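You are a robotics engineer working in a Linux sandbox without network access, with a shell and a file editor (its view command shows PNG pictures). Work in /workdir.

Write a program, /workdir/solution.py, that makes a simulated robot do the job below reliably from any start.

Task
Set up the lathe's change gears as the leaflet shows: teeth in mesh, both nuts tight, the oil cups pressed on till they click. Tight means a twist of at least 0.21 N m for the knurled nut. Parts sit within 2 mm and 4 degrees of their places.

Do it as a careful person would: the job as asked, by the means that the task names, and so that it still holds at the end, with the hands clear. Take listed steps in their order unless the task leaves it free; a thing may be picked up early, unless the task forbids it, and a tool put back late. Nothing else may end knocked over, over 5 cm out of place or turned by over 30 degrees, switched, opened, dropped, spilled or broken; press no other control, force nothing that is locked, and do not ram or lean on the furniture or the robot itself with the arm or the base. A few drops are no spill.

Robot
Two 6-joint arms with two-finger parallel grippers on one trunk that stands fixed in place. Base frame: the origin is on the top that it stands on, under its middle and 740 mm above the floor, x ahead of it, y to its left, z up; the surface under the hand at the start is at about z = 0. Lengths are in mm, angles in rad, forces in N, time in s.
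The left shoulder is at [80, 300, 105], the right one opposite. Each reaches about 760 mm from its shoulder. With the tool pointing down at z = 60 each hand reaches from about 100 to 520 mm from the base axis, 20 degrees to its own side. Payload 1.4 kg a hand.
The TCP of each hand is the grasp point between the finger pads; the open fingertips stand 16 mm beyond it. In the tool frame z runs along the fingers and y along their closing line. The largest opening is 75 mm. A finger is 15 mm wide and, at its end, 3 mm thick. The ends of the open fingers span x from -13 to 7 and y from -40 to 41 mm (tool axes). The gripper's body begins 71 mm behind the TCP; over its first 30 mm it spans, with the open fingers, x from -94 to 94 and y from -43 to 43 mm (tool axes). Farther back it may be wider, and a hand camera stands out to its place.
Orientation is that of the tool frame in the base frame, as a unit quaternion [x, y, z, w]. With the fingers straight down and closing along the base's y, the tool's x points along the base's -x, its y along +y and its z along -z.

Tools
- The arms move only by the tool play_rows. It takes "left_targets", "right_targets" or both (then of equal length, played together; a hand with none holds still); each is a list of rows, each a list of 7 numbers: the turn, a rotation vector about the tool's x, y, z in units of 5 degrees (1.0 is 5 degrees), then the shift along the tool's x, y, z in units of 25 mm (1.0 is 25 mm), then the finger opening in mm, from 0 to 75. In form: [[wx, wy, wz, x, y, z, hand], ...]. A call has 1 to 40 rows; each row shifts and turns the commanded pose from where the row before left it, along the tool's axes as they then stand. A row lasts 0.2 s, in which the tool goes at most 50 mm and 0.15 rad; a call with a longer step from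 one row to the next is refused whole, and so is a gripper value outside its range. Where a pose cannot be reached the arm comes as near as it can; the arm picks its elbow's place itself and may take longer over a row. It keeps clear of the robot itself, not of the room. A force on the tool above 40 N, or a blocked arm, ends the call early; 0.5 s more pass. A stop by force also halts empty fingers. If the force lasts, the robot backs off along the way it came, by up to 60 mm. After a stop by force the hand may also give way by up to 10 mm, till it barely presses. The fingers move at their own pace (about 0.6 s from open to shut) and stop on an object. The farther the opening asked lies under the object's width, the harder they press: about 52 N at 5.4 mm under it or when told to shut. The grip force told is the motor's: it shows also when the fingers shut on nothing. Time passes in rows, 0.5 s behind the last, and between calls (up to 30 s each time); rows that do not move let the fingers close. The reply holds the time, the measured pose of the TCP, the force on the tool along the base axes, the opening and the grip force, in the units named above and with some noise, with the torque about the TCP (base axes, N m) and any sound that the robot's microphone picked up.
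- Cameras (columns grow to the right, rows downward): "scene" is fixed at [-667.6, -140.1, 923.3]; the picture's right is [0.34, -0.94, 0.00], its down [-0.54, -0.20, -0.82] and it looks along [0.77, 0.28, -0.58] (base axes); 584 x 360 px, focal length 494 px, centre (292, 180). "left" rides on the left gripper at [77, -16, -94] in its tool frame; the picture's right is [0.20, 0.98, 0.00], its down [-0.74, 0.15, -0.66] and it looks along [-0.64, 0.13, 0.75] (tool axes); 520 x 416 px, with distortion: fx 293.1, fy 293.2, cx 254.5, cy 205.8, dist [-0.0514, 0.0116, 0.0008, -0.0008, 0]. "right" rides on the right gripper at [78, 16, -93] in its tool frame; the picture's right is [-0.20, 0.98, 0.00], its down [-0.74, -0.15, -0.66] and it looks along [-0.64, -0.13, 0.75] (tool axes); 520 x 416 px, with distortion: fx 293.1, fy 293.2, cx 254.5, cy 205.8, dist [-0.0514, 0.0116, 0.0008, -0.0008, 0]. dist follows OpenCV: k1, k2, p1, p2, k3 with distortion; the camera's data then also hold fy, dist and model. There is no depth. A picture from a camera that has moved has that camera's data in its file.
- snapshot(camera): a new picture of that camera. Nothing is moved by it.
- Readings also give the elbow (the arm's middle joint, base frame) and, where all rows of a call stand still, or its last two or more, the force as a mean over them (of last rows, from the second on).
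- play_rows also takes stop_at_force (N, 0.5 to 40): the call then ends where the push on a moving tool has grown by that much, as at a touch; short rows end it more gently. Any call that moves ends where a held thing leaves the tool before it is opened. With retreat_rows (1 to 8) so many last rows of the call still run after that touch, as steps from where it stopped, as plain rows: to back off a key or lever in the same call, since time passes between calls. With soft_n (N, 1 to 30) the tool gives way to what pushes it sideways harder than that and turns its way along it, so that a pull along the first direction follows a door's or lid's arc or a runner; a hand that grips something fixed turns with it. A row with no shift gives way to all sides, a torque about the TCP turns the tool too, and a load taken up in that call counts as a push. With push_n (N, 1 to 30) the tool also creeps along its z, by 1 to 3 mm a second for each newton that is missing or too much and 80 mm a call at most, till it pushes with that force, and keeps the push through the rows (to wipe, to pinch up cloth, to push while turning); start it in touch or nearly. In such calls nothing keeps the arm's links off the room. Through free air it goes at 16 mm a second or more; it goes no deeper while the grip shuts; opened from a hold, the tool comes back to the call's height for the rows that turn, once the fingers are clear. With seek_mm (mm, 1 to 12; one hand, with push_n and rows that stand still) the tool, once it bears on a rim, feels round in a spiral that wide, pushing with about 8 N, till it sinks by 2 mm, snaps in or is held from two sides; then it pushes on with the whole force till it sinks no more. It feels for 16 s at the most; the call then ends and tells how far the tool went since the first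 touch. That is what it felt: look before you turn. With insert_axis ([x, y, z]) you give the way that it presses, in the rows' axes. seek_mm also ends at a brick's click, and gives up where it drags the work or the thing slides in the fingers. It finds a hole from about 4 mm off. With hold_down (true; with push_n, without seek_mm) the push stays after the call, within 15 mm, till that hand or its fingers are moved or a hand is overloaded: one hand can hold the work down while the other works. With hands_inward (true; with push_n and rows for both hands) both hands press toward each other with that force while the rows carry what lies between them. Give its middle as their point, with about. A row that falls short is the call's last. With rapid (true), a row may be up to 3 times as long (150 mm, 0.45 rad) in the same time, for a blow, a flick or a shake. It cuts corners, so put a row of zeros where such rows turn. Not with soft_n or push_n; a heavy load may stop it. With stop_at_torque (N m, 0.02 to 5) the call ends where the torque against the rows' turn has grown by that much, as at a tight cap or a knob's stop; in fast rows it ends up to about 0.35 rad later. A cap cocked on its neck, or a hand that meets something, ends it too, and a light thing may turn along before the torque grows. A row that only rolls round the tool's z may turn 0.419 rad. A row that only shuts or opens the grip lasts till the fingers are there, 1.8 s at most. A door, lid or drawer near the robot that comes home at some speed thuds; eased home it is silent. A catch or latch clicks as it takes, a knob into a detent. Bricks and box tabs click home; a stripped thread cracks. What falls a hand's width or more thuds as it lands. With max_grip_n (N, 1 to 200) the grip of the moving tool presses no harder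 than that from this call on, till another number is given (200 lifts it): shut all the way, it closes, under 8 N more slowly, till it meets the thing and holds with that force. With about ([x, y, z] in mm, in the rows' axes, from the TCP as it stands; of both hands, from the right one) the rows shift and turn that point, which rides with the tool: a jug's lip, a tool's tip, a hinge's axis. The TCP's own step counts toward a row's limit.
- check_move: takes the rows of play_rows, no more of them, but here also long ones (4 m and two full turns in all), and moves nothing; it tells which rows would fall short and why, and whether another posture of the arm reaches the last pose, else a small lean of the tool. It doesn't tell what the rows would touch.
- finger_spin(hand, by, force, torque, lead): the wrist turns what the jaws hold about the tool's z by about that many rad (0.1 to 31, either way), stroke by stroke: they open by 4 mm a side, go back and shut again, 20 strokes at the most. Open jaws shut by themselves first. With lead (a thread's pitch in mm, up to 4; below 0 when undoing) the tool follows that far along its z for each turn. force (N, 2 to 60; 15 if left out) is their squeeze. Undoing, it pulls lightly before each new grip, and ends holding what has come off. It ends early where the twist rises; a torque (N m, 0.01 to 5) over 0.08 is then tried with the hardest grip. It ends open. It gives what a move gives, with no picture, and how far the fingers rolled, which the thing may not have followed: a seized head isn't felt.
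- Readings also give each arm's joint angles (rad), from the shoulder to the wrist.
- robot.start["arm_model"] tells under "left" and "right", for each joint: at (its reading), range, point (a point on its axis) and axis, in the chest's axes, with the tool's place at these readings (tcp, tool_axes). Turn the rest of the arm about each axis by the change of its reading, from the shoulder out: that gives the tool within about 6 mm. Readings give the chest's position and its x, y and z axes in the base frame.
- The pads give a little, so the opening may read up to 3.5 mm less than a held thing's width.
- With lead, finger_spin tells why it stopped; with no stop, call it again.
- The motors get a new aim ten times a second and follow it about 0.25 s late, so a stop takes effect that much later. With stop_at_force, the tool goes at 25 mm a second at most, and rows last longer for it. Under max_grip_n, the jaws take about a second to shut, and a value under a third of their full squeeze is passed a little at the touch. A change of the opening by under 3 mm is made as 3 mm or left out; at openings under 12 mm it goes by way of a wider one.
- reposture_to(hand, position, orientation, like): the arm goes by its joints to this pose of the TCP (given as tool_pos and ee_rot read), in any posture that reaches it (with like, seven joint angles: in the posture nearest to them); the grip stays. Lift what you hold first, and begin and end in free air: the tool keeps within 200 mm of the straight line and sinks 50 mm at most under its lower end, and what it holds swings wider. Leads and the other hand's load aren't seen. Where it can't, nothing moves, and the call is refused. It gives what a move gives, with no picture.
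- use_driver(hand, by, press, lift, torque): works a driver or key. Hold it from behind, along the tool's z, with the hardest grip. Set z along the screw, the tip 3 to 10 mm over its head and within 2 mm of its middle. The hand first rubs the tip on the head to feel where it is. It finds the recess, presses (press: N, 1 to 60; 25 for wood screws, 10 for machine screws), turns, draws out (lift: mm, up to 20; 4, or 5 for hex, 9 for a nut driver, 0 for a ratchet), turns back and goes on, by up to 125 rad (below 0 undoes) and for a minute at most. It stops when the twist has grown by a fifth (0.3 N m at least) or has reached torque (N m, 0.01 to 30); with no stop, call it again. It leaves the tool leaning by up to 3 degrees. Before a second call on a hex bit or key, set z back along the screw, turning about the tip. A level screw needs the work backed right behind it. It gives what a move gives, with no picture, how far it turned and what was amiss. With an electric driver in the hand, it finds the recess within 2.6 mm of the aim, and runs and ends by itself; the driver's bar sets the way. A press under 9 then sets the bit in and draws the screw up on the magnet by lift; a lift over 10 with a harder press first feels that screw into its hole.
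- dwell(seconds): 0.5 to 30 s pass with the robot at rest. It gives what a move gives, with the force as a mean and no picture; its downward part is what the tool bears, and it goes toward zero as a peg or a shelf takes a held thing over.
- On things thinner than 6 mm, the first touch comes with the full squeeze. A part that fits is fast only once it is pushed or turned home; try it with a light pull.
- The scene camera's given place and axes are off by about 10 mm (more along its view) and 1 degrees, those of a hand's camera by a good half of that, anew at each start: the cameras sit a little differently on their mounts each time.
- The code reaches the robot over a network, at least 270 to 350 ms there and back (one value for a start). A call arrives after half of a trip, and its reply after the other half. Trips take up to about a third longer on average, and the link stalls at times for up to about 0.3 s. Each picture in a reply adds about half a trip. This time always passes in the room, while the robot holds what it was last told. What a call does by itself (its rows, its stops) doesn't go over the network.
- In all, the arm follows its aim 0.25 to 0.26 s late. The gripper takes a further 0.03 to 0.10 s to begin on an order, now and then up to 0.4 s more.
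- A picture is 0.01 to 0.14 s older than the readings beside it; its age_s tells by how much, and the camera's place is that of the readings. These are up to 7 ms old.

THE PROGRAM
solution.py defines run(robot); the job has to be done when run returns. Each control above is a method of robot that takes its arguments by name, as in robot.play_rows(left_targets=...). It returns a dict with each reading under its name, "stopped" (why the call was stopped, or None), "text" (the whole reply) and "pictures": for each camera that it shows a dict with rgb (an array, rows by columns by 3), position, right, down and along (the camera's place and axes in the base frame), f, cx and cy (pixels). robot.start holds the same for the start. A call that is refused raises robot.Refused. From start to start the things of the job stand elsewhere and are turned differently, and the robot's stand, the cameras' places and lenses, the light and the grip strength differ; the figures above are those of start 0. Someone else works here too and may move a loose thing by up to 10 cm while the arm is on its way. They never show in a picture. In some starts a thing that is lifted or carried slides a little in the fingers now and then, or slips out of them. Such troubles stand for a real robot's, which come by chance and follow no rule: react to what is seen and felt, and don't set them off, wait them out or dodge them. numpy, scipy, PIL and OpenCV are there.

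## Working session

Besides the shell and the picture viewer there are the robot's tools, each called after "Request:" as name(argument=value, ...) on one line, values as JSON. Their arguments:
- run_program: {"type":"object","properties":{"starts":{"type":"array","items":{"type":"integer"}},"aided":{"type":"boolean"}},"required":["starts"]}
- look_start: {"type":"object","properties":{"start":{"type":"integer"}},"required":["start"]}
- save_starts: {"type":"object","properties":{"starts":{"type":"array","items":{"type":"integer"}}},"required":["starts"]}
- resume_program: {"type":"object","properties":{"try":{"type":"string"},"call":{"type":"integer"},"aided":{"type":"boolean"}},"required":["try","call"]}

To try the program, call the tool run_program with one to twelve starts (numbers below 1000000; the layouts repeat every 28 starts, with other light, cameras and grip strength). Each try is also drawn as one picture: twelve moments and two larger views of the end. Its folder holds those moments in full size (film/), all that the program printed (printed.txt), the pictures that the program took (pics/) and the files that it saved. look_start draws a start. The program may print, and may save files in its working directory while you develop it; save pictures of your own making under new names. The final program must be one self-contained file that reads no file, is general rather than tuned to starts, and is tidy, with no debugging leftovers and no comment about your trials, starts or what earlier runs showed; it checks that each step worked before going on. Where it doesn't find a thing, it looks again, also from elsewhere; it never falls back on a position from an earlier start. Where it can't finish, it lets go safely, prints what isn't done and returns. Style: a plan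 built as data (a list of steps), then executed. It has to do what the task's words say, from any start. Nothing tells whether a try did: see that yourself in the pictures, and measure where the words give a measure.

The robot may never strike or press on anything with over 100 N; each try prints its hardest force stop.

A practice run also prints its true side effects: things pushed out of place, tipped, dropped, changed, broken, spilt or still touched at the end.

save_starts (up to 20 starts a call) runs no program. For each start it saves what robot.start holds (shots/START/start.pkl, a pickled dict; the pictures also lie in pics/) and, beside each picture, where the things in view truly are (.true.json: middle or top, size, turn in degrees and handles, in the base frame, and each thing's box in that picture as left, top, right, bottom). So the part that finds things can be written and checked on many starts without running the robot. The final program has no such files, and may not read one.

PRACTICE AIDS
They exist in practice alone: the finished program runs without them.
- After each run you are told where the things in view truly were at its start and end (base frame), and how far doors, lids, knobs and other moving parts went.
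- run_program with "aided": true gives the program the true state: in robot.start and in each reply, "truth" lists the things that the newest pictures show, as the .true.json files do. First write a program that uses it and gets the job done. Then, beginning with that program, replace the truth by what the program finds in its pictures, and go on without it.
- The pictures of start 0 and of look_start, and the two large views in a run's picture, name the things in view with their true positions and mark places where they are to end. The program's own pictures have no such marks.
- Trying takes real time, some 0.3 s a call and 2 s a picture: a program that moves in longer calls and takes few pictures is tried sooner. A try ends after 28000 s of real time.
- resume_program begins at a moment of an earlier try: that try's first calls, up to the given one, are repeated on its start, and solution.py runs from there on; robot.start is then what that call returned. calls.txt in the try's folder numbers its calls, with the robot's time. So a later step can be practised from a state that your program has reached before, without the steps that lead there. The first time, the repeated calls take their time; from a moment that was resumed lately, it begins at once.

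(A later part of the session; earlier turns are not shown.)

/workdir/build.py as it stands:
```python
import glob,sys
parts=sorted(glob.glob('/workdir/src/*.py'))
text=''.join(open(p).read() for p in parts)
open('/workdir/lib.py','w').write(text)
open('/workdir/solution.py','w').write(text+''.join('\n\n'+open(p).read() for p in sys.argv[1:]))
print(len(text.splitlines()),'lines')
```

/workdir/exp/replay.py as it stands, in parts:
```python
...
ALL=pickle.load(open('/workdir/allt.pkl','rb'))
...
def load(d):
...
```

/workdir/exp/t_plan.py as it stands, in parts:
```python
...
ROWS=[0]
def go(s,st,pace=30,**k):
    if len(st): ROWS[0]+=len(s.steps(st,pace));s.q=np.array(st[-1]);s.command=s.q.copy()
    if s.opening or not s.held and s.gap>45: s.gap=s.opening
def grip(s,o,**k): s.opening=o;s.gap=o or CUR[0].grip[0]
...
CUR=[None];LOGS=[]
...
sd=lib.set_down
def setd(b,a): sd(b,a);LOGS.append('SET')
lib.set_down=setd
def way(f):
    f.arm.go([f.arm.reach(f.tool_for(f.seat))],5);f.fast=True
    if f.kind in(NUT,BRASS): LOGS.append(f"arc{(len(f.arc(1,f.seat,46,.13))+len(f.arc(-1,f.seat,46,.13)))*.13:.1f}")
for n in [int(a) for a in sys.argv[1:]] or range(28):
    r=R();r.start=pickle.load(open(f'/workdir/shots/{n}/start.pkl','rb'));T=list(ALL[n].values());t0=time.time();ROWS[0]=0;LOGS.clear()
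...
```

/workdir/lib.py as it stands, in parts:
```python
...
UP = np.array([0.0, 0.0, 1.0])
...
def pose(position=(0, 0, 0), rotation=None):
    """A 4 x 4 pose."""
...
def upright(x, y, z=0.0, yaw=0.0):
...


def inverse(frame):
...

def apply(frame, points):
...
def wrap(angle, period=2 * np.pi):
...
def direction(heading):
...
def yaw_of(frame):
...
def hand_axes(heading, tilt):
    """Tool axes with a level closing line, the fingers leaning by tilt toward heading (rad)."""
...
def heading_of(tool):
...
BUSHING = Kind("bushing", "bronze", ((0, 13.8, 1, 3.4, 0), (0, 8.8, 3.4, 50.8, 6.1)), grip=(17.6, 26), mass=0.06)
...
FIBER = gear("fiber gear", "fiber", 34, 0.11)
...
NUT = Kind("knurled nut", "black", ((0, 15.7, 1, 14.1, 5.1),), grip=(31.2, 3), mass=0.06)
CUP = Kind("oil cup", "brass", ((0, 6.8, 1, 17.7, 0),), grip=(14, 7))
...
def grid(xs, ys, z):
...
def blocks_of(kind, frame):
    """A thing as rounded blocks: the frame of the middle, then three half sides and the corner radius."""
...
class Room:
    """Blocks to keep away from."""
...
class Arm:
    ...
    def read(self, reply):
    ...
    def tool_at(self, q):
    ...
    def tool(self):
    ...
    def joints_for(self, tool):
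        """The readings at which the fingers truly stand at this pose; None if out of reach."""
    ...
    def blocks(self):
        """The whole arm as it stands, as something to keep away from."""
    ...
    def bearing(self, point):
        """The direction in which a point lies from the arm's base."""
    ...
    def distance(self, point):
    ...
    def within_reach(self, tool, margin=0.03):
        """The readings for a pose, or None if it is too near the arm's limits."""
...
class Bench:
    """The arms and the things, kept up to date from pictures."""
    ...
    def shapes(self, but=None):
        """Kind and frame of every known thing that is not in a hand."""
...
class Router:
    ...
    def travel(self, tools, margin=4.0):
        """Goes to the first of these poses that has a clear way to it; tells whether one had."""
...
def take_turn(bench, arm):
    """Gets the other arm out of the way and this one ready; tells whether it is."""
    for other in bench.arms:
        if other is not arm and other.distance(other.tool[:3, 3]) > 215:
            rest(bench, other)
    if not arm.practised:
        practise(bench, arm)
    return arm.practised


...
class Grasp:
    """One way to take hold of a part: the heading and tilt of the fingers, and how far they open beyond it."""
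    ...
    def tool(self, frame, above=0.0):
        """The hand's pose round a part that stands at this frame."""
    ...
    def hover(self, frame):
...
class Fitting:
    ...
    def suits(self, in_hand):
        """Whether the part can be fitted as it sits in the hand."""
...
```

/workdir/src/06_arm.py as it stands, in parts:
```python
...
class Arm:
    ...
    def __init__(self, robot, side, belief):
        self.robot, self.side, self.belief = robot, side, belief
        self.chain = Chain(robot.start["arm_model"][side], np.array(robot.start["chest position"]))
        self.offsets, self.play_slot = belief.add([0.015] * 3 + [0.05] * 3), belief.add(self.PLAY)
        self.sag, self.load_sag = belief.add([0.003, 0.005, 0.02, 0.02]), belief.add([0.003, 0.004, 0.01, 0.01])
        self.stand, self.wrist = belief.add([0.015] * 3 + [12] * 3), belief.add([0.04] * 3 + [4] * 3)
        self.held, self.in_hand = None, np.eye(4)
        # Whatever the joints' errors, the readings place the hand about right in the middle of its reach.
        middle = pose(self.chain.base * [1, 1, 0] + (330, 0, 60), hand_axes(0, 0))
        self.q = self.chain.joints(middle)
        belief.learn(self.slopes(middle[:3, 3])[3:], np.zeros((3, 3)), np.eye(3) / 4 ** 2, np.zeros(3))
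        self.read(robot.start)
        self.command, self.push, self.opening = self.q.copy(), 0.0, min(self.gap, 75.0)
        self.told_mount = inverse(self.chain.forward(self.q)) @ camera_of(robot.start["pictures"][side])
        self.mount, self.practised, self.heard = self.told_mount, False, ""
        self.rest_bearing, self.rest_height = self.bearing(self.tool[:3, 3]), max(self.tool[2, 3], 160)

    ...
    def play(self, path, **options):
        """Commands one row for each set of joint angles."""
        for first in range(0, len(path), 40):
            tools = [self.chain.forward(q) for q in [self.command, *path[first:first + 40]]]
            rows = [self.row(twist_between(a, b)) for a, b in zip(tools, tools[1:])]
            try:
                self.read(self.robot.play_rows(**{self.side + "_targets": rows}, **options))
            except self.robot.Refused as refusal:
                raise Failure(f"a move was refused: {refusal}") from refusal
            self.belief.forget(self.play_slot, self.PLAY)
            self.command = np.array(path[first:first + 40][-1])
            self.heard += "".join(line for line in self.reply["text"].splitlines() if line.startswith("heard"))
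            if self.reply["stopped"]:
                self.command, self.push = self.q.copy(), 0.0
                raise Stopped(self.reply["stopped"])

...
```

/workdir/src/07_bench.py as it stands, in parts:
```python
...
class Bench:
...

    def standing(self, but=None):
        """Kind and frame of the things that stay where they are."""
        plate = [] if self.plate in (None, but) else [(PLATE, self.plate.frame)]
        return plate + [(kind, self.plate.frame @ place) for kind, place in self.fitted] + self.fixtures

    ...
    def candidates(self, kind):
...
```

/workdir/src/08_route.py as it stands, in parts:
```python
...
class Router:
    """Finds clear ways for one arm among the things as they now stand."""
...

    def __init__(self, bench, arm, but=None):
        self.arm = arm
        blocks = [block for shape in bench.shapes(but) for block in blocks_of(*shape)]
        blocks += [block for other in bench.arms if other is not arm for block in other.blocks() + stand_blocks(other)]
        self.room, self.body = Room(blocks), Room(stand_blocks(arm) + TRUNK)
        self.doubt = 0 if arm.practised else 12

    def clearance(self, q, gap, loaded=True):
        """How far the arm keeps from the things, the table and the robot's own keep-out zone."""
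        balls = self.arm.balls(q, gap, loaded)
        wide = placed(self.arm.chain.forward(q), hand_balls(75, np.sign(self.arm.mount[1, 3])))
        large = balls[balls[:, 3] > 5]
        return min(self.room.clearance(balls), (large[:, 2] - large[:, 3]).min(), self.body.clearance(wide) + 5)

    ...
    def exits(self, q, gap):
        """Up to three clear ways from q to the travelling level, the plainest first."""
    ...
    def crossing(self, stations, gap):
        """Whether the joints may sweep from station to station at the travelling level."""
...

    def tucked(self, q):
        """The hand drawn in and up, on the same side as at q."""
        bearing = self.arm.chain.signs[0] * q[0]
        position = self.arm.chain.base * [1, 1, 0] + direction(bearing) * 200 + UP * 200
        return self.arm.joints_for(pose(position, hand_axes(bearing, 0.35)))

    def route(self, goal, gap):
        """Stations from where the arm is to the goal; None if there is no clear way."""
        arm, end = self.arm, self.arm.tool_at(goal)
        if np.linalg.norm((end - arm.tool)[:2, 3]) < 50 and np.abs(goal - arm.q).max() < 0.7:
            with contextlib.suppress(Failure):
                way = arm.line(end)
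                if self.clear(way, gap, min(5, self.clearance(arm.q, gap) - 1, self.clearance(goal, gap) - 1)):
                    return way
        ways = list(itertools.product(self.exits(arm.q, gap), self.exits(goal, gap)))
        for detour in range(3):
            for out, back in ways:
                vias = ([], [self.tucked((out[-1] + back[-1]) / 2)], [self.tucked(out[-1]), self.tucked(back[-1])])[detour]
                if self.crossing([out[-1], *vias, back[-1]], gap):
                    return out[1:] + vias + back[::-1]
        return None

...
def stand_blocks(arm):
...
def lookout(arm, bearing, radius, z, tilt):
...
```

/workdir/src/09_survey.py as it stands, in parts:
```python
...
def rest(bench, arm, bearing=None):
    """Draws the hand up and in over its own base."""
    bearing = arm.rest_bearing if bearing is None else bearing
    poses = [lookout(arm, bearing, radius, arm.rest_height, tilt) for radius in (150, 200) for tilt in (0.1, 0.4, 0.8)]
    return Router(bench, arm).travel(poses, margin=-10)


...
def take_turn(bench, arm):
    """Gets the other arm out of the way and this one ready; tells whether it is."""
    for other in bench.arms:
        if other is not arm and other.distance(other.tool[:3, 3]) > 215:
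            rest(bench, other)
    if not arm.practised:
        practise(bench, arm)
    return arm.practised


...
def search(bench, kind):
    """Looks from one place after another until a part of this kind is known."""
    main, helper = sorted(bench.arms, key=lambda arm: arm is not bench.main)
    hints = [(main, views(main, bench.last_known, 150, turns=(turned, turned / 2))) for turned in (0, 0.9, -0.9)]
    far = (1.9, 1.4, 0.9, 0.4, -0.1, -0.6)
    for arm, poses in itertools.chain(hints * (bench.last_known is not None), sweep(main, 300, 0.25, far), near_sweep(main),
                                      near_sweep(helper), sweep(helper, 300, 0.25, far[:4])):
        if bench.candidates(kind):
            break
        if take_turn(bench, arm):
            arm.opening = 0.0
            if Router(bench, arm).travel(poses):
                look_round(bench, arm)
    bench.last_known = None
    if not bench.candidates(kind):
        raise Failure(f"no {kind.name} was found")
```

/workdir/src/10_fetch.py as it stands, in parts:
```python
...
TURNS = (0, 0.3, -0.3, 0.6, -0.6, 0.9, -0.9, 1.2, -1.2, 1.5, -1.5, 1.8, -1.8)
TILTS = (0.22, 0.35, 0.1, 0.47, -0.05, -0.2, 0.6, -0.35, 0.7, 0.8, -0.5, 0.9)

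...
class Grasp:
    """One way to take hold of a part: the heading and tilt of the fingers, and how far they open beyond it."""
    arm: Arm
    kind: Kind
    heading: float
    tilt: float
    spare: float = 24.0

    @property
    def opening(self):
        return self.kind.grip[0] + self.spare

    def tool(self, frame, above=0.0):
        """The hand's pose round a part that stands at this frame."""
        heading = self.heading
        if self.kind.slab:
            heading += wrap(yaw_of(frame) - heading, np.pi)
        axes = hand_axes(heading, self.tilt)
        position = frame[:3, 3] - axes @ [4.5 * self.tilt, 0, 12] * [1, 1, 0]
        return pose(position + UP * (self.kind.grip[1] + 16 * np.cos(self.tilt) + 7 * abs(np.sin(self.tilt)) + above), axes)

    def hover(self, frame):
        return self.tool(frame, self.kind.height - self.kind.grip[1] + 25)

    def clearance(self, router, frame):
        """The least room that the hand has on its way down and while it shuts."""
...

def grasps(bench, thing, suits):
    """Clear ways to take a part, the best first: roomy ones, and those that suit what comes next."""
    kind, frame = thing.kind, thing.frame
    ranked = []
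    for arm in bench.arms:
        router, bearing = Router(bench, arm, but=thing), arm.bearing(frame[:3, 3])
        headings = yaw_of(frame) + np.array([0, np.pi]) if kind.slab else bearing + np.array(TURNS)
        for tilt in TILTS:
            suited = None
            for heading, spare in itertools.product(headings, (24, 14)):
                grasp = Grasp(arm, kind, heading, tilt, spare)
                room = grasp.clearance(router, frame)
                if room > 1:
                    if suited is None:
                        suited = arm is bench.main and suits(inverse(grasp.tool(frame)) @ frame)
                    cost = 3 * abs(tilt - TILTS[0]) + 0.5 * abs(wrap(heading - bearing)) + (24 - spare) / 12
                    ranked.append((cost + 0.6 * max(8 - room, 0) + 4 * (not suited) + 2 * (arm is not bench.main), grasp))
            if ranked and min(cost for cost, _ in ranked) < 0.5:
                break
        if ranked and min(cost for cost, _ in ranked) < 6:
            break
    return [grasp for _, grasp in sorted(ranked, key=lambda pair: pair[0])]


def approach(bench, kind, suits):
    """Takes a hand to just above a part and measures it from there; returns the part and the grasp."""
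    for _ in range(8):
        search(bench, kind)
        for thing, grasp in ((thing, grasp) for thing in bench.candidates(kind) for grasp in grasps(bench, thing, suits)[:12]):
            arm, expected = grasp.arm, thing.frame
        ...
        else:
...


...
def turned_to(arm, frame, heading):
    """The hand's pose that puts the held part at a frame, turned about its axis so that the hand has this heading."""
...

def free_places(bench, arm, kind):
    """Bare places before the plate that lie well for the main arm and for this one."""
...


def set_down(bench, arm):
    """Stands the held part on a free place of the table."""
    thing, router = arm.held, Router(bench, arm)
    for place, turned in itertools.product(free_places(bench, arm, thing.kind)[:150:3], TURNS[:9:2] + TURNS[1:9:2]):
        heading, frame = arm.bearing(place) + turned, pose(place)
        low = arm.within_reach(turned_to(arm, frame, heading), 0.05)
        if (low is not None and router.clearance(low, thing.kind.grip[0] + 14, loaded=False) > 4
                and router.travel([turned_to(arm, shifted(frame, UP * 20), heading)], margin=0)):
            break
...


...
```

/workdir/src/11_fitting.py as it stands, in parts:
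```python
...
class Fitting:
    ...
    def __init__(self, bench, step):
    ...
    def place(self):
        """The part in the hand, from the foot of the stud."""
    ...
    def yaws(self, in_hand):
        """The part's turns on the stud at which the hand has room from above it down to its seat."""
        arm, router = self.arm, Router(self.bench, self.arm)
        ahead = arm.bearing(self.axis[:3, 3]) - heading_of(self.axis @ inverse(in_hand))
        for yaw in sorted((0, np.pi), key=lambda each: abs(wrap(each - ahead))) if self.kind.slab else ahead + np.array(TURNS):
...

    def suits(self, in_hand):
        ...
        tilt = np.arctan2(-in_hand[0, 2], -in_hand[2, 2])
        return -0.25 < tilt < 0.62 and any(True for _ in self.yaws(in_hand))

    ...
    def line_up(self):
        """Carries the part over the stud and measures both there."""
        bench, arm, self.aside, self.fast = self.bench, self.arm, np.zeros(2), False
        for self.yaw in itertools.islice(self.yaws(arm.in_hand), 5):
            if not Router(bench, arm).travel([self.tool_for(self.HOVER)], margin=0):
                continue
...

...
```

```bash
cd /workdir; cat view/p1.txt | uniq | tail -n +10 | cut -c1-250; cd exp; python - <<'EOF'
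from replay import *
for n,nm in ((17,'large iron gear'),(21,'large fiber gear'),(23,'small steel gear'),(16,'large iron gear'),(4,'spacer')):
    for t in ALL[n].values():
        if t['name']==nm:
            c=np.array(t['centre'][:2]);print(n,nm,c,np.linalg.norm(c-[60,300]).round(),np.linalg.norm(c-[60,-300]).round(),np.linalg.norm(c).round(),sorted([(round(np.linalg.norm(c-u['centre'][:2])),u['name'][-9:]) for u in ALL[n].values() if u is not t])[:2])
EOF
```

```text
7 6s rows 837 r344 bush:t0.47r546 spac:t0.35r470 arc3.9 fibe:t0.6r584 arc3.9 arc3.9
8 6s rows 828 r349 bush:t0.6r567 stee:t0.47r538 spac:t0.47r491 arc3.9 arc3.9 arc3.9
17 large iron gear [ -89. -109.] 435.0 242.0 141.0 [(201, 'spacer'), (223, 'spacer')]
21 large fiber gear [725. 309.] 665.0 902.0 788.0 [(146, 'd bushing'), (179, 'teel gear')]
23 small steel gear [714. 338.] 655.0 914.0 790.0 [(112, 'rass gear'), (180, 'd bushing')]
16 large iron gear [ -40. -158.] 469.0 174.0 163.0 [(90, 'spacer'), (134, 'spacer')]
4 spacer [ 183. -115.] 433.0 222.0 216.0 [(137, 'iron gear'), (138, 'ck washer')]
4 spacer [  -6. -105.] 410.0 206.0 105.0 [(189, 'spacer'), (232, 'iron gear')]
```

```bash
cd /workdir; tail -5 view/p1.txt | cut -c1-300; cd exp; python - <<'EOF'
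from replay import *
class R: pass
r=R();r.start=pickle.load(open(f'/workdir/shots/0/start.pkl','rb'));b=Bench(r,[]);a=b.arms[0]
for k in (FIBER,BUSHING,CUP,NUT):
  for t in (.6,.7,.8,.85,.9,.95,1.0):
    g=Grasp(a,k,0,t);o=[]
    for m in (.05,.02,0):
        o.append(max(x for x in range(400,760,2) if a.within_reach(g.tool(upright(60+x,300)),m) is not None))
    o.append(max(x for x in range(400,760,2) if a.within_reach(g.hover(upright(60+x,300)),.02) is not None))
    print(k.name[:4],t,o,'cam z',apply(g.tool(upright(0,0)),(85,16,-103))[2].round(),end=' | ')
  print()
print(a.chain.limits, a.chain.upper,a.chain.fore)
EOF
```

```text
6 6s rows 882 r350 bush:t0.35r521 spac:t0.6sr601 bras:t0.35r504 arc3.6 fibe:t0.8r650 SET arc3.9
7 6s rows 837 r344 bush:t0.47r546 spac:t0.35r470 arc3.9 fibe:t0.6r584 arc3.9 arc3.9
8 6s rows 828 r349 bush:t0.6r567 stee:t0.47r538 spac:t0.47r491 arc3.9 arc3.9 arc3.9
9 11s rows 851 r360 spac:t0.47r538 arc3.9 wash:t0.35r527 arc3.9 knur:t0.6r594 arc2.9
10 7s rows 912 r331 bush:t0.7r596 SET stee:t0.35r519 spac:t0.6r537 arc3.9 knur:t-0.2sr377 arc1.0 arc3.9
fibe 0.6 [616, 616, 616, 604] cam z 69.0 | fibe 0.7 [642, 642, 642, 632] cam z 55.0 | fibe 0.8 [666, 668, 668, 658] cam z 41.0 | fibe 0.85 [678, 680, 680, 670] cam z 34.0 | fibe 0.9 [690, 692, 692, 682] cam z 27.0 | fibe 0.95 [702, 702, 702, 694] cam z 20.0 | fibe 1.0 [712, 714, 714, 706] cam z 13.0 | 
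bush 0.6 [612, 612, 614, 594] cam z 80.0 | bush 0.7 [638, 640, 640, 622] cam z 67.0 | bush 0.8 [664, 664, 664, 648] cam z 53.0 | bush 0.85 [676, 676, 676, 662] cam z 46.0 | bush 0.9 [688, 688, 688, 674] cam z 39.0 | bush 0.95 [698, 700, 700, 686] cam z 32.0 | bush 1.0 [710, 710, 712, 698] cam z 25.0 | 
oil  0.6 [618, 618, 620, 608] cam z 61.0 | oil  0.7 [644, 644, 644, 634] cam z 48.0 | oil  0.8 [668, 670, 670, 660] cam z 34.0 | oil  0.85 [680, 682, 682, 672] cam z 27.0 | oil  0.9 [692, 692, 692, 684] cam z 20.0 | oil  0.95 [702, 704, 704, 696] cam z 13.0 | oil  1.0 [714, 714, 714, 708] cam z 6.0 | 
knur 0.6 [618, 620, 620, 608] cam z 57.0 | knur 0.7 [644, 646, 646, 636] cam z 44.0 | knur 0.8 [668, 670, 670, 660] cam z 30.0 | knur 0.85 [680, 682, 682, 674] cam z 23.0 | knur 0.9 [692, 694, 694, 686] cam z 16.0 | knur 0.95 [704, 704, 704, 696] cam z 9.0 | knur 1.0 [714, 714, 716, 708] cam z 2.0 | 
[[-2.6  3. ]
 [-1.5  2.1]
 [ 0.   3.1]
 [-1.5  1.5]
 [ 0.   3.1]
 [-2.1  2.1]] (-0.01860366947138914+264.0604832091424j) (245.01581528992628+59.98524449039934j)
```

```bash
cd /workdir && python - <<'EOF'
s=open('src/10_fetch.py').read()
s=s.replace("TILTS = (0.22, 0.35, 0.1, 0.47, -0.05, -0.2, 0.6, -0.35, 0.7, 0.8, -0.5, 0.9)","TILTS = (0.22, 0.35, 0.1, 0.47, -0.05, -0.2, 0.6, -0.35, 0.7, 0.8, -0.5, 0.87, 0.94, 1.0)")
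s=s.replace('''        return self.tool(frame, self.kind.height - self.kind.grip[1] + 25)
''','''        return self.tool(frame, self.kind.height - self.kind.grip[1] + 6) @ pose((0, 0, -20))
''')
a=s.index('def free_places(');b=s.index('def set_down(')
s=s[:a]+'''def free_places(bench, kind):
    """Bare places before the rack, those that lie best for the main arm first."""
    middle, main = bench.plate.frame[:3, 3] * [1, 1, 0], bench.main
    room, steps = Room([block for shape in bench.shapes() for block in blocks_of(*shape)]), np.arange(-330, 331, 30)
    places = [place for place in grid(steps, steps, 0) + middle
              if place[0] > 90 and apply(inverse(bench.rack), place)[1] < -40 and np.linalg.norm(place - middle) < 340
              and 220 < main.distance(place) < 480 and room.clearance(np.r_[place + UP * 10, kind.radius][None]) > 35]
    return sorted(places, key=lambda place: abs(main.distance(place) - 320) + 0.3 * np.linalg.norm(place - middle))


'''+s[b:]
s=s.replace('''    for place, turned in itertools.product(free_places(bench, arm, thing.kind)[:150:3], TURNS[:9:2] + TURNS[1:9:2]):
        heading, frame = arm.bearing(place) + turned, pose(place)
        low = arm.within_reach(turned_to(arm, frame, heading), 0.05)
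        if (low is not None and router.clearance(low, thing.kind.grip[0] + 14, loaded=False) > 4
''','''    for place, turned in itertools.product(free_places(bench, thing.kind), TURNS):
        heading, frame = arm.bearing(place) + turned, pose(place)
        low = arm.within_reach(turned_to(arm, frame, heading), 0.05)
        again = Grasp(bench.main, thing.kind, bench.main.bearing(place), TILTS[0])
        if (low is not None and router.clearance(low, thing.kind.grip[0] + 14, loaded=False) > 2
                and again.clearance(Router(bench, bench.main), frame) > 8
''')
open('src/10_fetch.py','w').write(s)
s=open('src/11_fitting.py').read()
s=s.replace("-0.25 < tilt < 0.62","-0.1 < tilt < 0.53")
open('src/11_fitting.py','w').write(s)
s=open('src/08_route.py').read()
s=s.replace("(large[:, 2] - large[:, 3]).min(), self.body","(large[:, 2] - large[:, 3]).min() + 6, self.body")
open('src/08_route.py','w').write(s)
EOF
python build.py; pkill -f t_plan; cd exp;(timeout 300 python t_plan.py 4 11 12 13 20 > ../view/p1.txt 2>&1 &) ; timeout 300 python t_plan.py 16 17 21 23 > ../view/p2.txt 2>&1; sleep 3; cat ../view/p1.txt ../view/p2.txt | uniq -c | cut -c5-330
```

```text
1933 lines
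  8 Trouble: there is no place to set the spacer down.
  1 FAIL the spacer could not be fitted on stud A
  1 4 19s rows 470 r271 spac:Ht0.47r206 SET spac:Ht0.22r306
  4 Trouble: there is no place to set the spacer down.
  1 11 162s rows 918 r250 spac:t0.7r502 SET spac:t0.47sr495 arc3.9 fibe:t0.35r538 arc3.9 arc3.9 oil :t-0.05r113
  1 12 8s rows 974 r319 bush:t0.6r576 SET bush:t-0.05r118 arc3.9 fibe:t0.8r644 SET arc3.9 arc3.9 oil :t0.35r530
  8 Trouble: there is no place to set the iron gear down.
  1 FAIL the iron gear could not be fitted on stud B
  1 16 4s rows 322 r327 iron:Ht0.22r174
  8 Trouble: there is no clear way to the iron gear.
  1 FAIL the iron gear could not be fitted on stud B
  1 17 33s rows 263 r265 bush:t0.35r521
  1 21 9s rows 874 r342 bush:t0.35r500 bush:t0.47r536 stee:t0.47r546 arc3.9 fibe:t0.8r665 SET arc3.9 arc3.9 oil :t0.1r123
  2 Trouble: the knurled nut could not be lined up with the stud.
  1 Trouble: there is no place to set the knurled nut down.
  1 Trouble: the knurled nut could not be lined up with the stud.
  1 Trouble: there is no place to set the knurled nut down.
  1 23 146s rows 898 r323 bush:t0.35r505 stee:t0.8r655 SET bras:t0.47r544 arc3.4 arc3.9 knur:t0.35r464 arc3.6
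```

```bash
cd /workdir && python - <<'EOF'
s=open('src/08_route.py').read()
s=s.replace('''    def __init__(self, bench, arm, but=None):
''','''    def __init__(self, bench, arm, but=None, alone=False):
''').replace('''        blocks += [block for other in bench.arms if other is not arm for block in other.blocks() + stand_blocks(other)]
''','''        for other in bench.arms:
            blocks += [] if other is arm else stand_blocks(other) + ([] if alone else other.blocks())
''')
s=s.replace('''    def tucked(self, q):
        """The hand drawn in and up, on the same side as at q."""
        bearing = self.arm.chain.signs[0] * q[0]
        position = self.arm.chain.base * [1, 1, 0] + direction(bearing) * 200 + UP * 200
        return self.arm.joints_for(pose(position, hand_axes(bearing, 0.35)))
''','''    def detours(self, start, end):
        """Stations between two others: none, or with the hand drawn in and up."""
        yield []
        for radius, z, tilt in ((210, 200, 0.35), (155, 190, 0.2), (150, 175, 0.05)):
            for shares in ((0.5,), (0, 1)):
                bearings = [self.arm.chain.signs[0] * (start[0] + (end[0] - start[0]) * share) for share in shares]
                stations = [self.arm.within_reach(lookout(self.arm, bearing, radius, z, tilt)) for bearing in bearings]
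                yield stations if all(q is not None for q in stations) else []
''')
s=s.replace('''        for detour in range(3):
            for out, back in ways:
                vias = ([], [self.tucked((out[-1] + back[-1]) / 2)], [self.tucked(out[-1]), self.tucked(back[-1])])[detour]
                if self.crossing([out[-1], *vias, back[-1]], gap):
                    return out[1:] + vias + back[::-1]
''','''        for choices in zip(*(self.detours(out[-1], back[-1]) for out, back in ways)):
            for (out, back), vias in zip(ways, choices):
                if self.crossing([out[-1], *vias, back[-1]], gap):
                    return out[1:] + vias + back[::-1]
''')
open('src/08_route.py','w').write(s)
s=open('src/10_fetch.py').read()
s=s.replace("Router(bench, arm, but=thing), arm.bearing","Router(bench, arm, but=thing, alone=True), arm.bearing").replace("again.clearance(Router(bench, bench.main), frame) > 8","again.clearance(Router(bench, bench.main, alone=True), frame) > 6")
open('src/10_fetch.py','w').write(s)
s=open('src/11_fitting.py').read()
s=s.replace("arm, router = self.arm, Router(self.bench, self.arm)\n        ahead","arm, router = self.arm, Router(self.bench, self.arm, alone=True)\n        ahead")
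s=s.replace('''np.zeros(2), False
        for self.yaw''','''np.zeros(2), False
        take_turn(bench, arm)
        for self.yaw''')
open('src/11_fitting.py','w').write(s)
s=open('exp/t_plan.py').read()
s=s.replace("for n in [int","""ro=Router.route
def route(s,goal,gap):
    w=ro(s,goal,gap)
    if w is None and len(LOGS)<14:
        a=s.arm;t=a.tool;g=a.tool_at(goal);LOGS.append(f"[NOROUTE {CUR[0] and CUR[0].name[:4]} {a.side[0]} ex{len(s.exits(a.q,gap))},{len(s.exits(goal,gap))} cl{s.clearance(a.q,gap):.0f},{s.clearance(goal,gap):.0f} {t[:3,3].round()} h{wrap(heading_of(t)-a.bearing(t[:3,3])):.1f} {g[:3,3].round()}]")
    elif w is None: raise SystemExit(print(LOGS))
    return w
Router.route=route
for n in [int""")
open('exp/t_plan.py','w').write(s)
EOF
python build.py; pkill -f t_plan; cd exp;(for n in 4 11 13 20; do timeout 100 python t_plan.py $n; done > ../view/p1.txt 2>&1 &) ; for n in 16 17 23; do timeout 100 python t_plan.py $n; done > ../view/p2.txt 2>&1; sleep 8; cat ../view/p1.txt ../view/p2.txt | uniq -c | cut -c5-630
```

```text
1937 lines
  1 4 10s rows 905 r271 [NOROUTE spac l ex1,2 cl29,15 [257. 136. 140.] h0.0 [   3. -107.   66.]] spac:Ht0.47r206 SET bras:t0.35r523 arc3.6 arc3.9 arc3.9
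  8 Trouble: there is no clear way to the spacer.
  1 FAIL the spacer could not be fitted on stud C
  1 11 8s rows 317 r250 [NOROUTE spac l ex1,0 cl38,6 [291. 201. 140.] h-0.0 [ 275. -133.   65.]] [NOROUTE spac l ex1,0 cl64,6 [291. 201. 175.] h-0.0 [ 275. -133.   65.]] [NOROUTE spac l ex1,0 cl64,6 [291. 201. 175.] h-0.0 [ 275. -133.   65.]] [NOROUTE spac l ex1,0 cl64,6 [291. 201. 175.] h-0.0 [ 275. -133.   65.]] [NOROUTE spac l ex1,0 cl64,6 [291. 201. 175.] h-0.0 [ 275. -133.   65.]] [NOROUTE spac l ex1,0 cl64,6 [291. 201. 175.] h-0.0 [ 275. -133.   65.]] [NOROUTE spac l ex1,0 cl64,6 [291. 201. 175.] h-0.0 [ 275. -133.   65.]] [NOROUTE spac l ex1,0 cl64,6 [291. 201. 175.] h-0.0 [ 275. -133.   65.]]
  8 Trouble: there is no place to set the iron gear down.
  1 FAIL the iron gear could not be fitted on stud B
  1 16 3s rows 322 r327 iron:Ht0.22r174
  1 Trouble: there is no clear way to the iron gear.
  1 ['bush:t0.35r521', '[NOROUTE iron l ex1,3 cl30,11 [288. 155. 140.] h-0.0 [ -90. -109.   66.]]', '[NOROUTE iron l ex1,3 cl30,13 [288. 155. 140.] h-0.0 [ -90. -108.   66.]]', '[NOROUTE iron l ex1,2 cl30,8 [288. 155. 140.] h-0.0 [ -90. -109.   66.]]', '[NOROUTE iron l ex1,3 cl27,11 [288. 155. 140.] h-0.0 [ -90. -109.   66.]]', '[NOROUTE iron l ex1,3 cl27,13 [288. 155. 140.] h-0.0 [ -90. -108.   66.]]', '[NOROUTE iron l ex1,2 cl27,8 [288. 155. 140.] h-0.0 [ -90. -109.   66.]]', '[NOROUTE iron l ex1,0 cl30,5 [288. 155. 140.] h-0.0 [ -90. -109.   66.]]', '[NOROUTE iron l ex1,0 cl27,5 [288. 155. 140.] h-0.0 [ -90. -109.  
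  8 Trouble: there is no clear way to the knurled nut.
  1 FAIL the knurled nut could not be fitted on stud C
  1 23 8s rows 802 r323 bush:t0.35r505 stee:t0.8r655 SET bras:t0.47r544 arc3.4 arc3.9
```

```bash
cd /workdir && python - <<'EOF'
s=open('src/10_fetch.py').read()
a=s.index('def grasps(');b=s.index('def approach(')
s=s[:a]+'''def grasps(bench, arm, thing, suits):
    """An arm's clear ways to take a part, each with its cost: roomy ones first, and those that suit."""
    kind, frame, ranked = thing.kind, thing.frame, []
    router, bearing = Router(bench, arm, but=thing, alone=True), arm.bearing(frame[:3, 3])
    headings = yaw_of(frame) + np.array([0, np.pi]) if kind.slab else bearing + np.array(TURNS)
    for tilt in TILTS:
        rooms = [(grasp, grasp.clearance(router, frame)) for grasp in
                 (Grasp(arm, kind, heading, tilt, spare) for heading in headings for spare in (24, 14))]
        costs = [(3 * abs(tilt - TILTS[0]) + 0.5 * abs(wrap(grasp.heading - bearing)) + (24 - grasp.spare) / 12
                  + 0.6 * max(8 - room, 0), grasp) for grasp, room in rooms if room > 1]
        if costs:
            unsuited = arm is bench.main and not suits(inverse(costs[0][1].tool(frame)) @ frame)
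            ranked += [(cost + 4 * unsuited, grasp) for cost, grasp in sorted(costs, key=lambda pair: pair[0])[:4]]
        if ranked and min(cost for cost, _ in ranked) < 0.5:
            break
    return sorted(ranked, key=lambda pair: pair[0])


def choices(bench, kind, suits):
    """Parts of a kind, each with a grasp: the main arm's good ones, then those that take more trouble."""
    costly = []
    for thing in bench.candidates(kind):
        ranked = grasps(bench, bench.main, thing, suits)
        good = [(thing, grasp) for cost, grasp in ranked[:6] if cost < 6]
        yield from good
        costly += [(cost, thing, grasp) for cost, grasp in ranked[len(good):]]
    for thing in bench.candidates(kind):
        costly += [(cost + 5, thing, grasp) for cost, grasp in grasps(bench, bench.helper, thing, suits)]
    yield from (choice[1:] for choice in sorted(costly, key=lambda choice: choice[0])[:30])


'''+s[b:]
s=s.replace("        for thing, grasp in ((thing, grasp) for thing in bench.candidates(kind) for grasp in grasps(bench, thing, suits)[:12]):","        for thing, grasp in choices(bench, kind, suits):")
open('src/10_fetch.py','w').write(s)
s=open('src/07_bench.py').read()
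s=s.replace('''    def standing(self''','''    @property
    def helper(self):
        return self.arms[self.main is self.arms[0]]

    def standing(self''',1)
open('src/07_bench.py','w').write(s)
s=open('src/09_survey.py').read()
s=s.replace("main, helper = sorted(bench.arms, key=lambda arm: arm is not bench.main)","main, helper = bench.main, bench.helper")
open('src/09_survey.py','w').write(s)
s=open('exp/t_plan.py').read()
s=s.replace("def setd(b,a): sd(b,a);LOGS.append('SET')","""def setd(b,a):
    try: sd(b,a);LOGS.append('SET')
    except Failure:
        P=free_places(b,a.held.kind);print('places',len(P),b.plate.frame[:3,3],sorted([(round(a.distance(p)),round(b.main.distance(p))) for p in P])[:4]);raise SystemExit""")
open('exp/t_plan.py','w').write(s)
EOF
python build.py; pkill -f t_plan; cd exp;(for n in 11 13 20; do timeout 100 python t_plan.py $n; done > ../view/p1.txt 2>&1 &) ; for n in 16 17 23; do timeout 100 python t_plan.py $n; done > ../view/p2.txt 2>&1; sleep 8; cat ../view/p1.txt ../view/p2.txt | uniq -c | sed 's/\[NOROUTE[^]]*\][^]]*\]\]/NR/g' | cut -c5-430
```

```text
1948 lines
  1 11 11s rows 950 r250 NR spac:Ht0.22r190 SET NR spac:t0.6r495 SET arc3.9 fibe:t0.35r538 arc3.9 arc3.9 oil :t-0.05r113
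  8 Trouble: the bushing could not be taken in a suitable grip.
  1 FAIL the bushing could not be fitted on stud C
  1 13 12s rows 891 r326 NR bush:t-0.05r402 NR bush:Ht0.22r150 SET bush:Ht0.22r209 SET bush:Ht0.22r209 SET bush:Ht0.22r209 SET bush:Ht0.22r209 SET bush:Ht0.22r209 SET bush:Ht0.22r209 SET bush:Ht0.22r209 SET bush:Ht0.22r209 SET bush:Ht0.22r209 SET bush:Ht0.22r209 SET bush:Ht0.22r209 SET bush:Ht0.22r209 SET bush:Ht0.22r209 SET bush:Ht0.22r209 SET bush:Ht0.22r209 SET bush:Ht0.22r209 SET bush:Ht0.22r209 SET bush:Ht0.22r209 SET
  1 places 22 [255.  38.   0.] [(591, 296), (592, 231), (604, 260), (618, 290)]
  1 places 18 [239. 104.   0.] [(659, 239), (670, 269), (687, 243), (698, 272)]
  1 23 7s rows 951 r323 bush:t0.35r505 stee:t0.8r655 SET bras:t0.47r544 arc3.4 arc3.9 knur:Ht0.22r261 SET arc3.9
```

```bash
cd /workdir && python - <<'EOF'
s=open('src/10_fetch.py').read()
s=s.replace("np.arange(-330, 331, 30)","np.arange(-400, 401, 25)").replace("place[0] > 90 and apply(inverse(bench.rack), place)[1] < -40 and np.linalg.norm(place - middle) < 340","place[0] > 20 and apply(inverse(bench.rack), place)[1] < 30 and np.linalg.norm(place - middle) < 400").replace("220 < main.distance(place) < 480","200 < main.distance(place) < 490")
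s=s.replace('"""Bare places before the rack,','"""Bare places before the leaflet,')
open('src/10_fetch.py','w').write(s)
s=open('src/09_survey.py').read()
s=s.replace("    return Router(bench, arm).travel(poses, margin=-10)\n","    arm.resting = Router(bench, arm).travel(poses, margin=-10)\n")
s=s.replace("other.distance(other.tool[:3, 3]) > 215","not other.resting")
open('src/09_survey.py','w').write(s)
s=open('src/06_arm.py').read()
s=s.replace('''self.mount, self.practised, self.heard = self.told_mount, False, ""''','''self.mount, self.practised, self.resting, self.heard = self.told_mount, False, False, ""''')
s=s.replace('''        """Commands one row for each set of joint angles."""
''','''        """Commands one row for each set of joint angles."""
        self.resting = False
''')
open('src/06_arm.py','w').write(s)
s=open('exp/t_plan.py').read()
s=s.replace("    if len(st): ROWS","    s.resting=False\n    if len(st): ROWS")
open('exp/t_plan.py','w').write(s)
EOF
python build.py; pkill -f t_plan; cd exp;(for n in 4 13 20; do timeout 100 python t_plan.py $n; done > ../view/p1.txt 2>&1 &) ; for n in 16 17 23; do timeout 100 python t_plan.py $n; done > ../view/p2.txt 2>&1; sleep 8; cat ../view/p1.txt ../view/p2.txt | uniq -c | sed 's/\[NOROUTE[^]]*\][^]]*\]\]/NR/g' | cut -c5-330
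```

```text
1949 lines
  1 4 9s rows 905 r271 spac:Ht0.47r206 SET bras:t0.35r523 arc3.6 arc3.9 arc3.9
  1 13 8s rows 898 r326 NR bush:t-0.05r402 NR bush:Ht0.22r150 SET iron:t0.35r510 arc3.9 arc3.9
  1 20 6s rows 880 r201 spac:t0.1r279 bras:t0.47r578 arc1.6 fibe:t0.35r536 arc3.9 arc3.9
  1 places 54 [255.  38.   0.] [(572, 205), (581, 229), (591, 253), (592, 307)]
  1 places 57 [239. 104.   0.] [(131, 471), (638, 204), (646, 229), (655, 254)]
  1 23 7s rows 950 r323 bush:t0.35r505 stee:t0.8r655 SET bras:t0.47r544 arc3.4 arc3.9 knur:Ht0.22r261 SET arc3.9
```

```bash
cd /workdir && wc -l src/*.py dev/*.py && cat build.py
```

```text
   160 src/01_math.py
   161 src/02_kit.py
   326 src/03_picture.py
    68 src/04_room.py
    46 src/05_belief.py
   223 src/06_arm.py
   244 src/07_bench.py
   118 src/08_route.py
   125 src/09_survey.py
   183 src/10_fetch.py
   252 src/11_fitting.py
    43 src/12_plan.py
    54 dev/common.py
   101 dev/probe.py
    12 dev/t1.py
    25 dev/t2.py
    12 dev/t3.py
    48 dev/tw.py
  2201 total
import glob,sys
parts=sorted(glob.glob('/workdir/src/*.py'))
text=''.join(open(p).read() for p in parts)
open('/workdir/lib.py','w').write(text)
open('/workdir/solution.py','w').write(text+''.join('\n\n'+open(p).read() for p in sys.argv[1:]))
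print(len(text.splitlines()),'lines')
```

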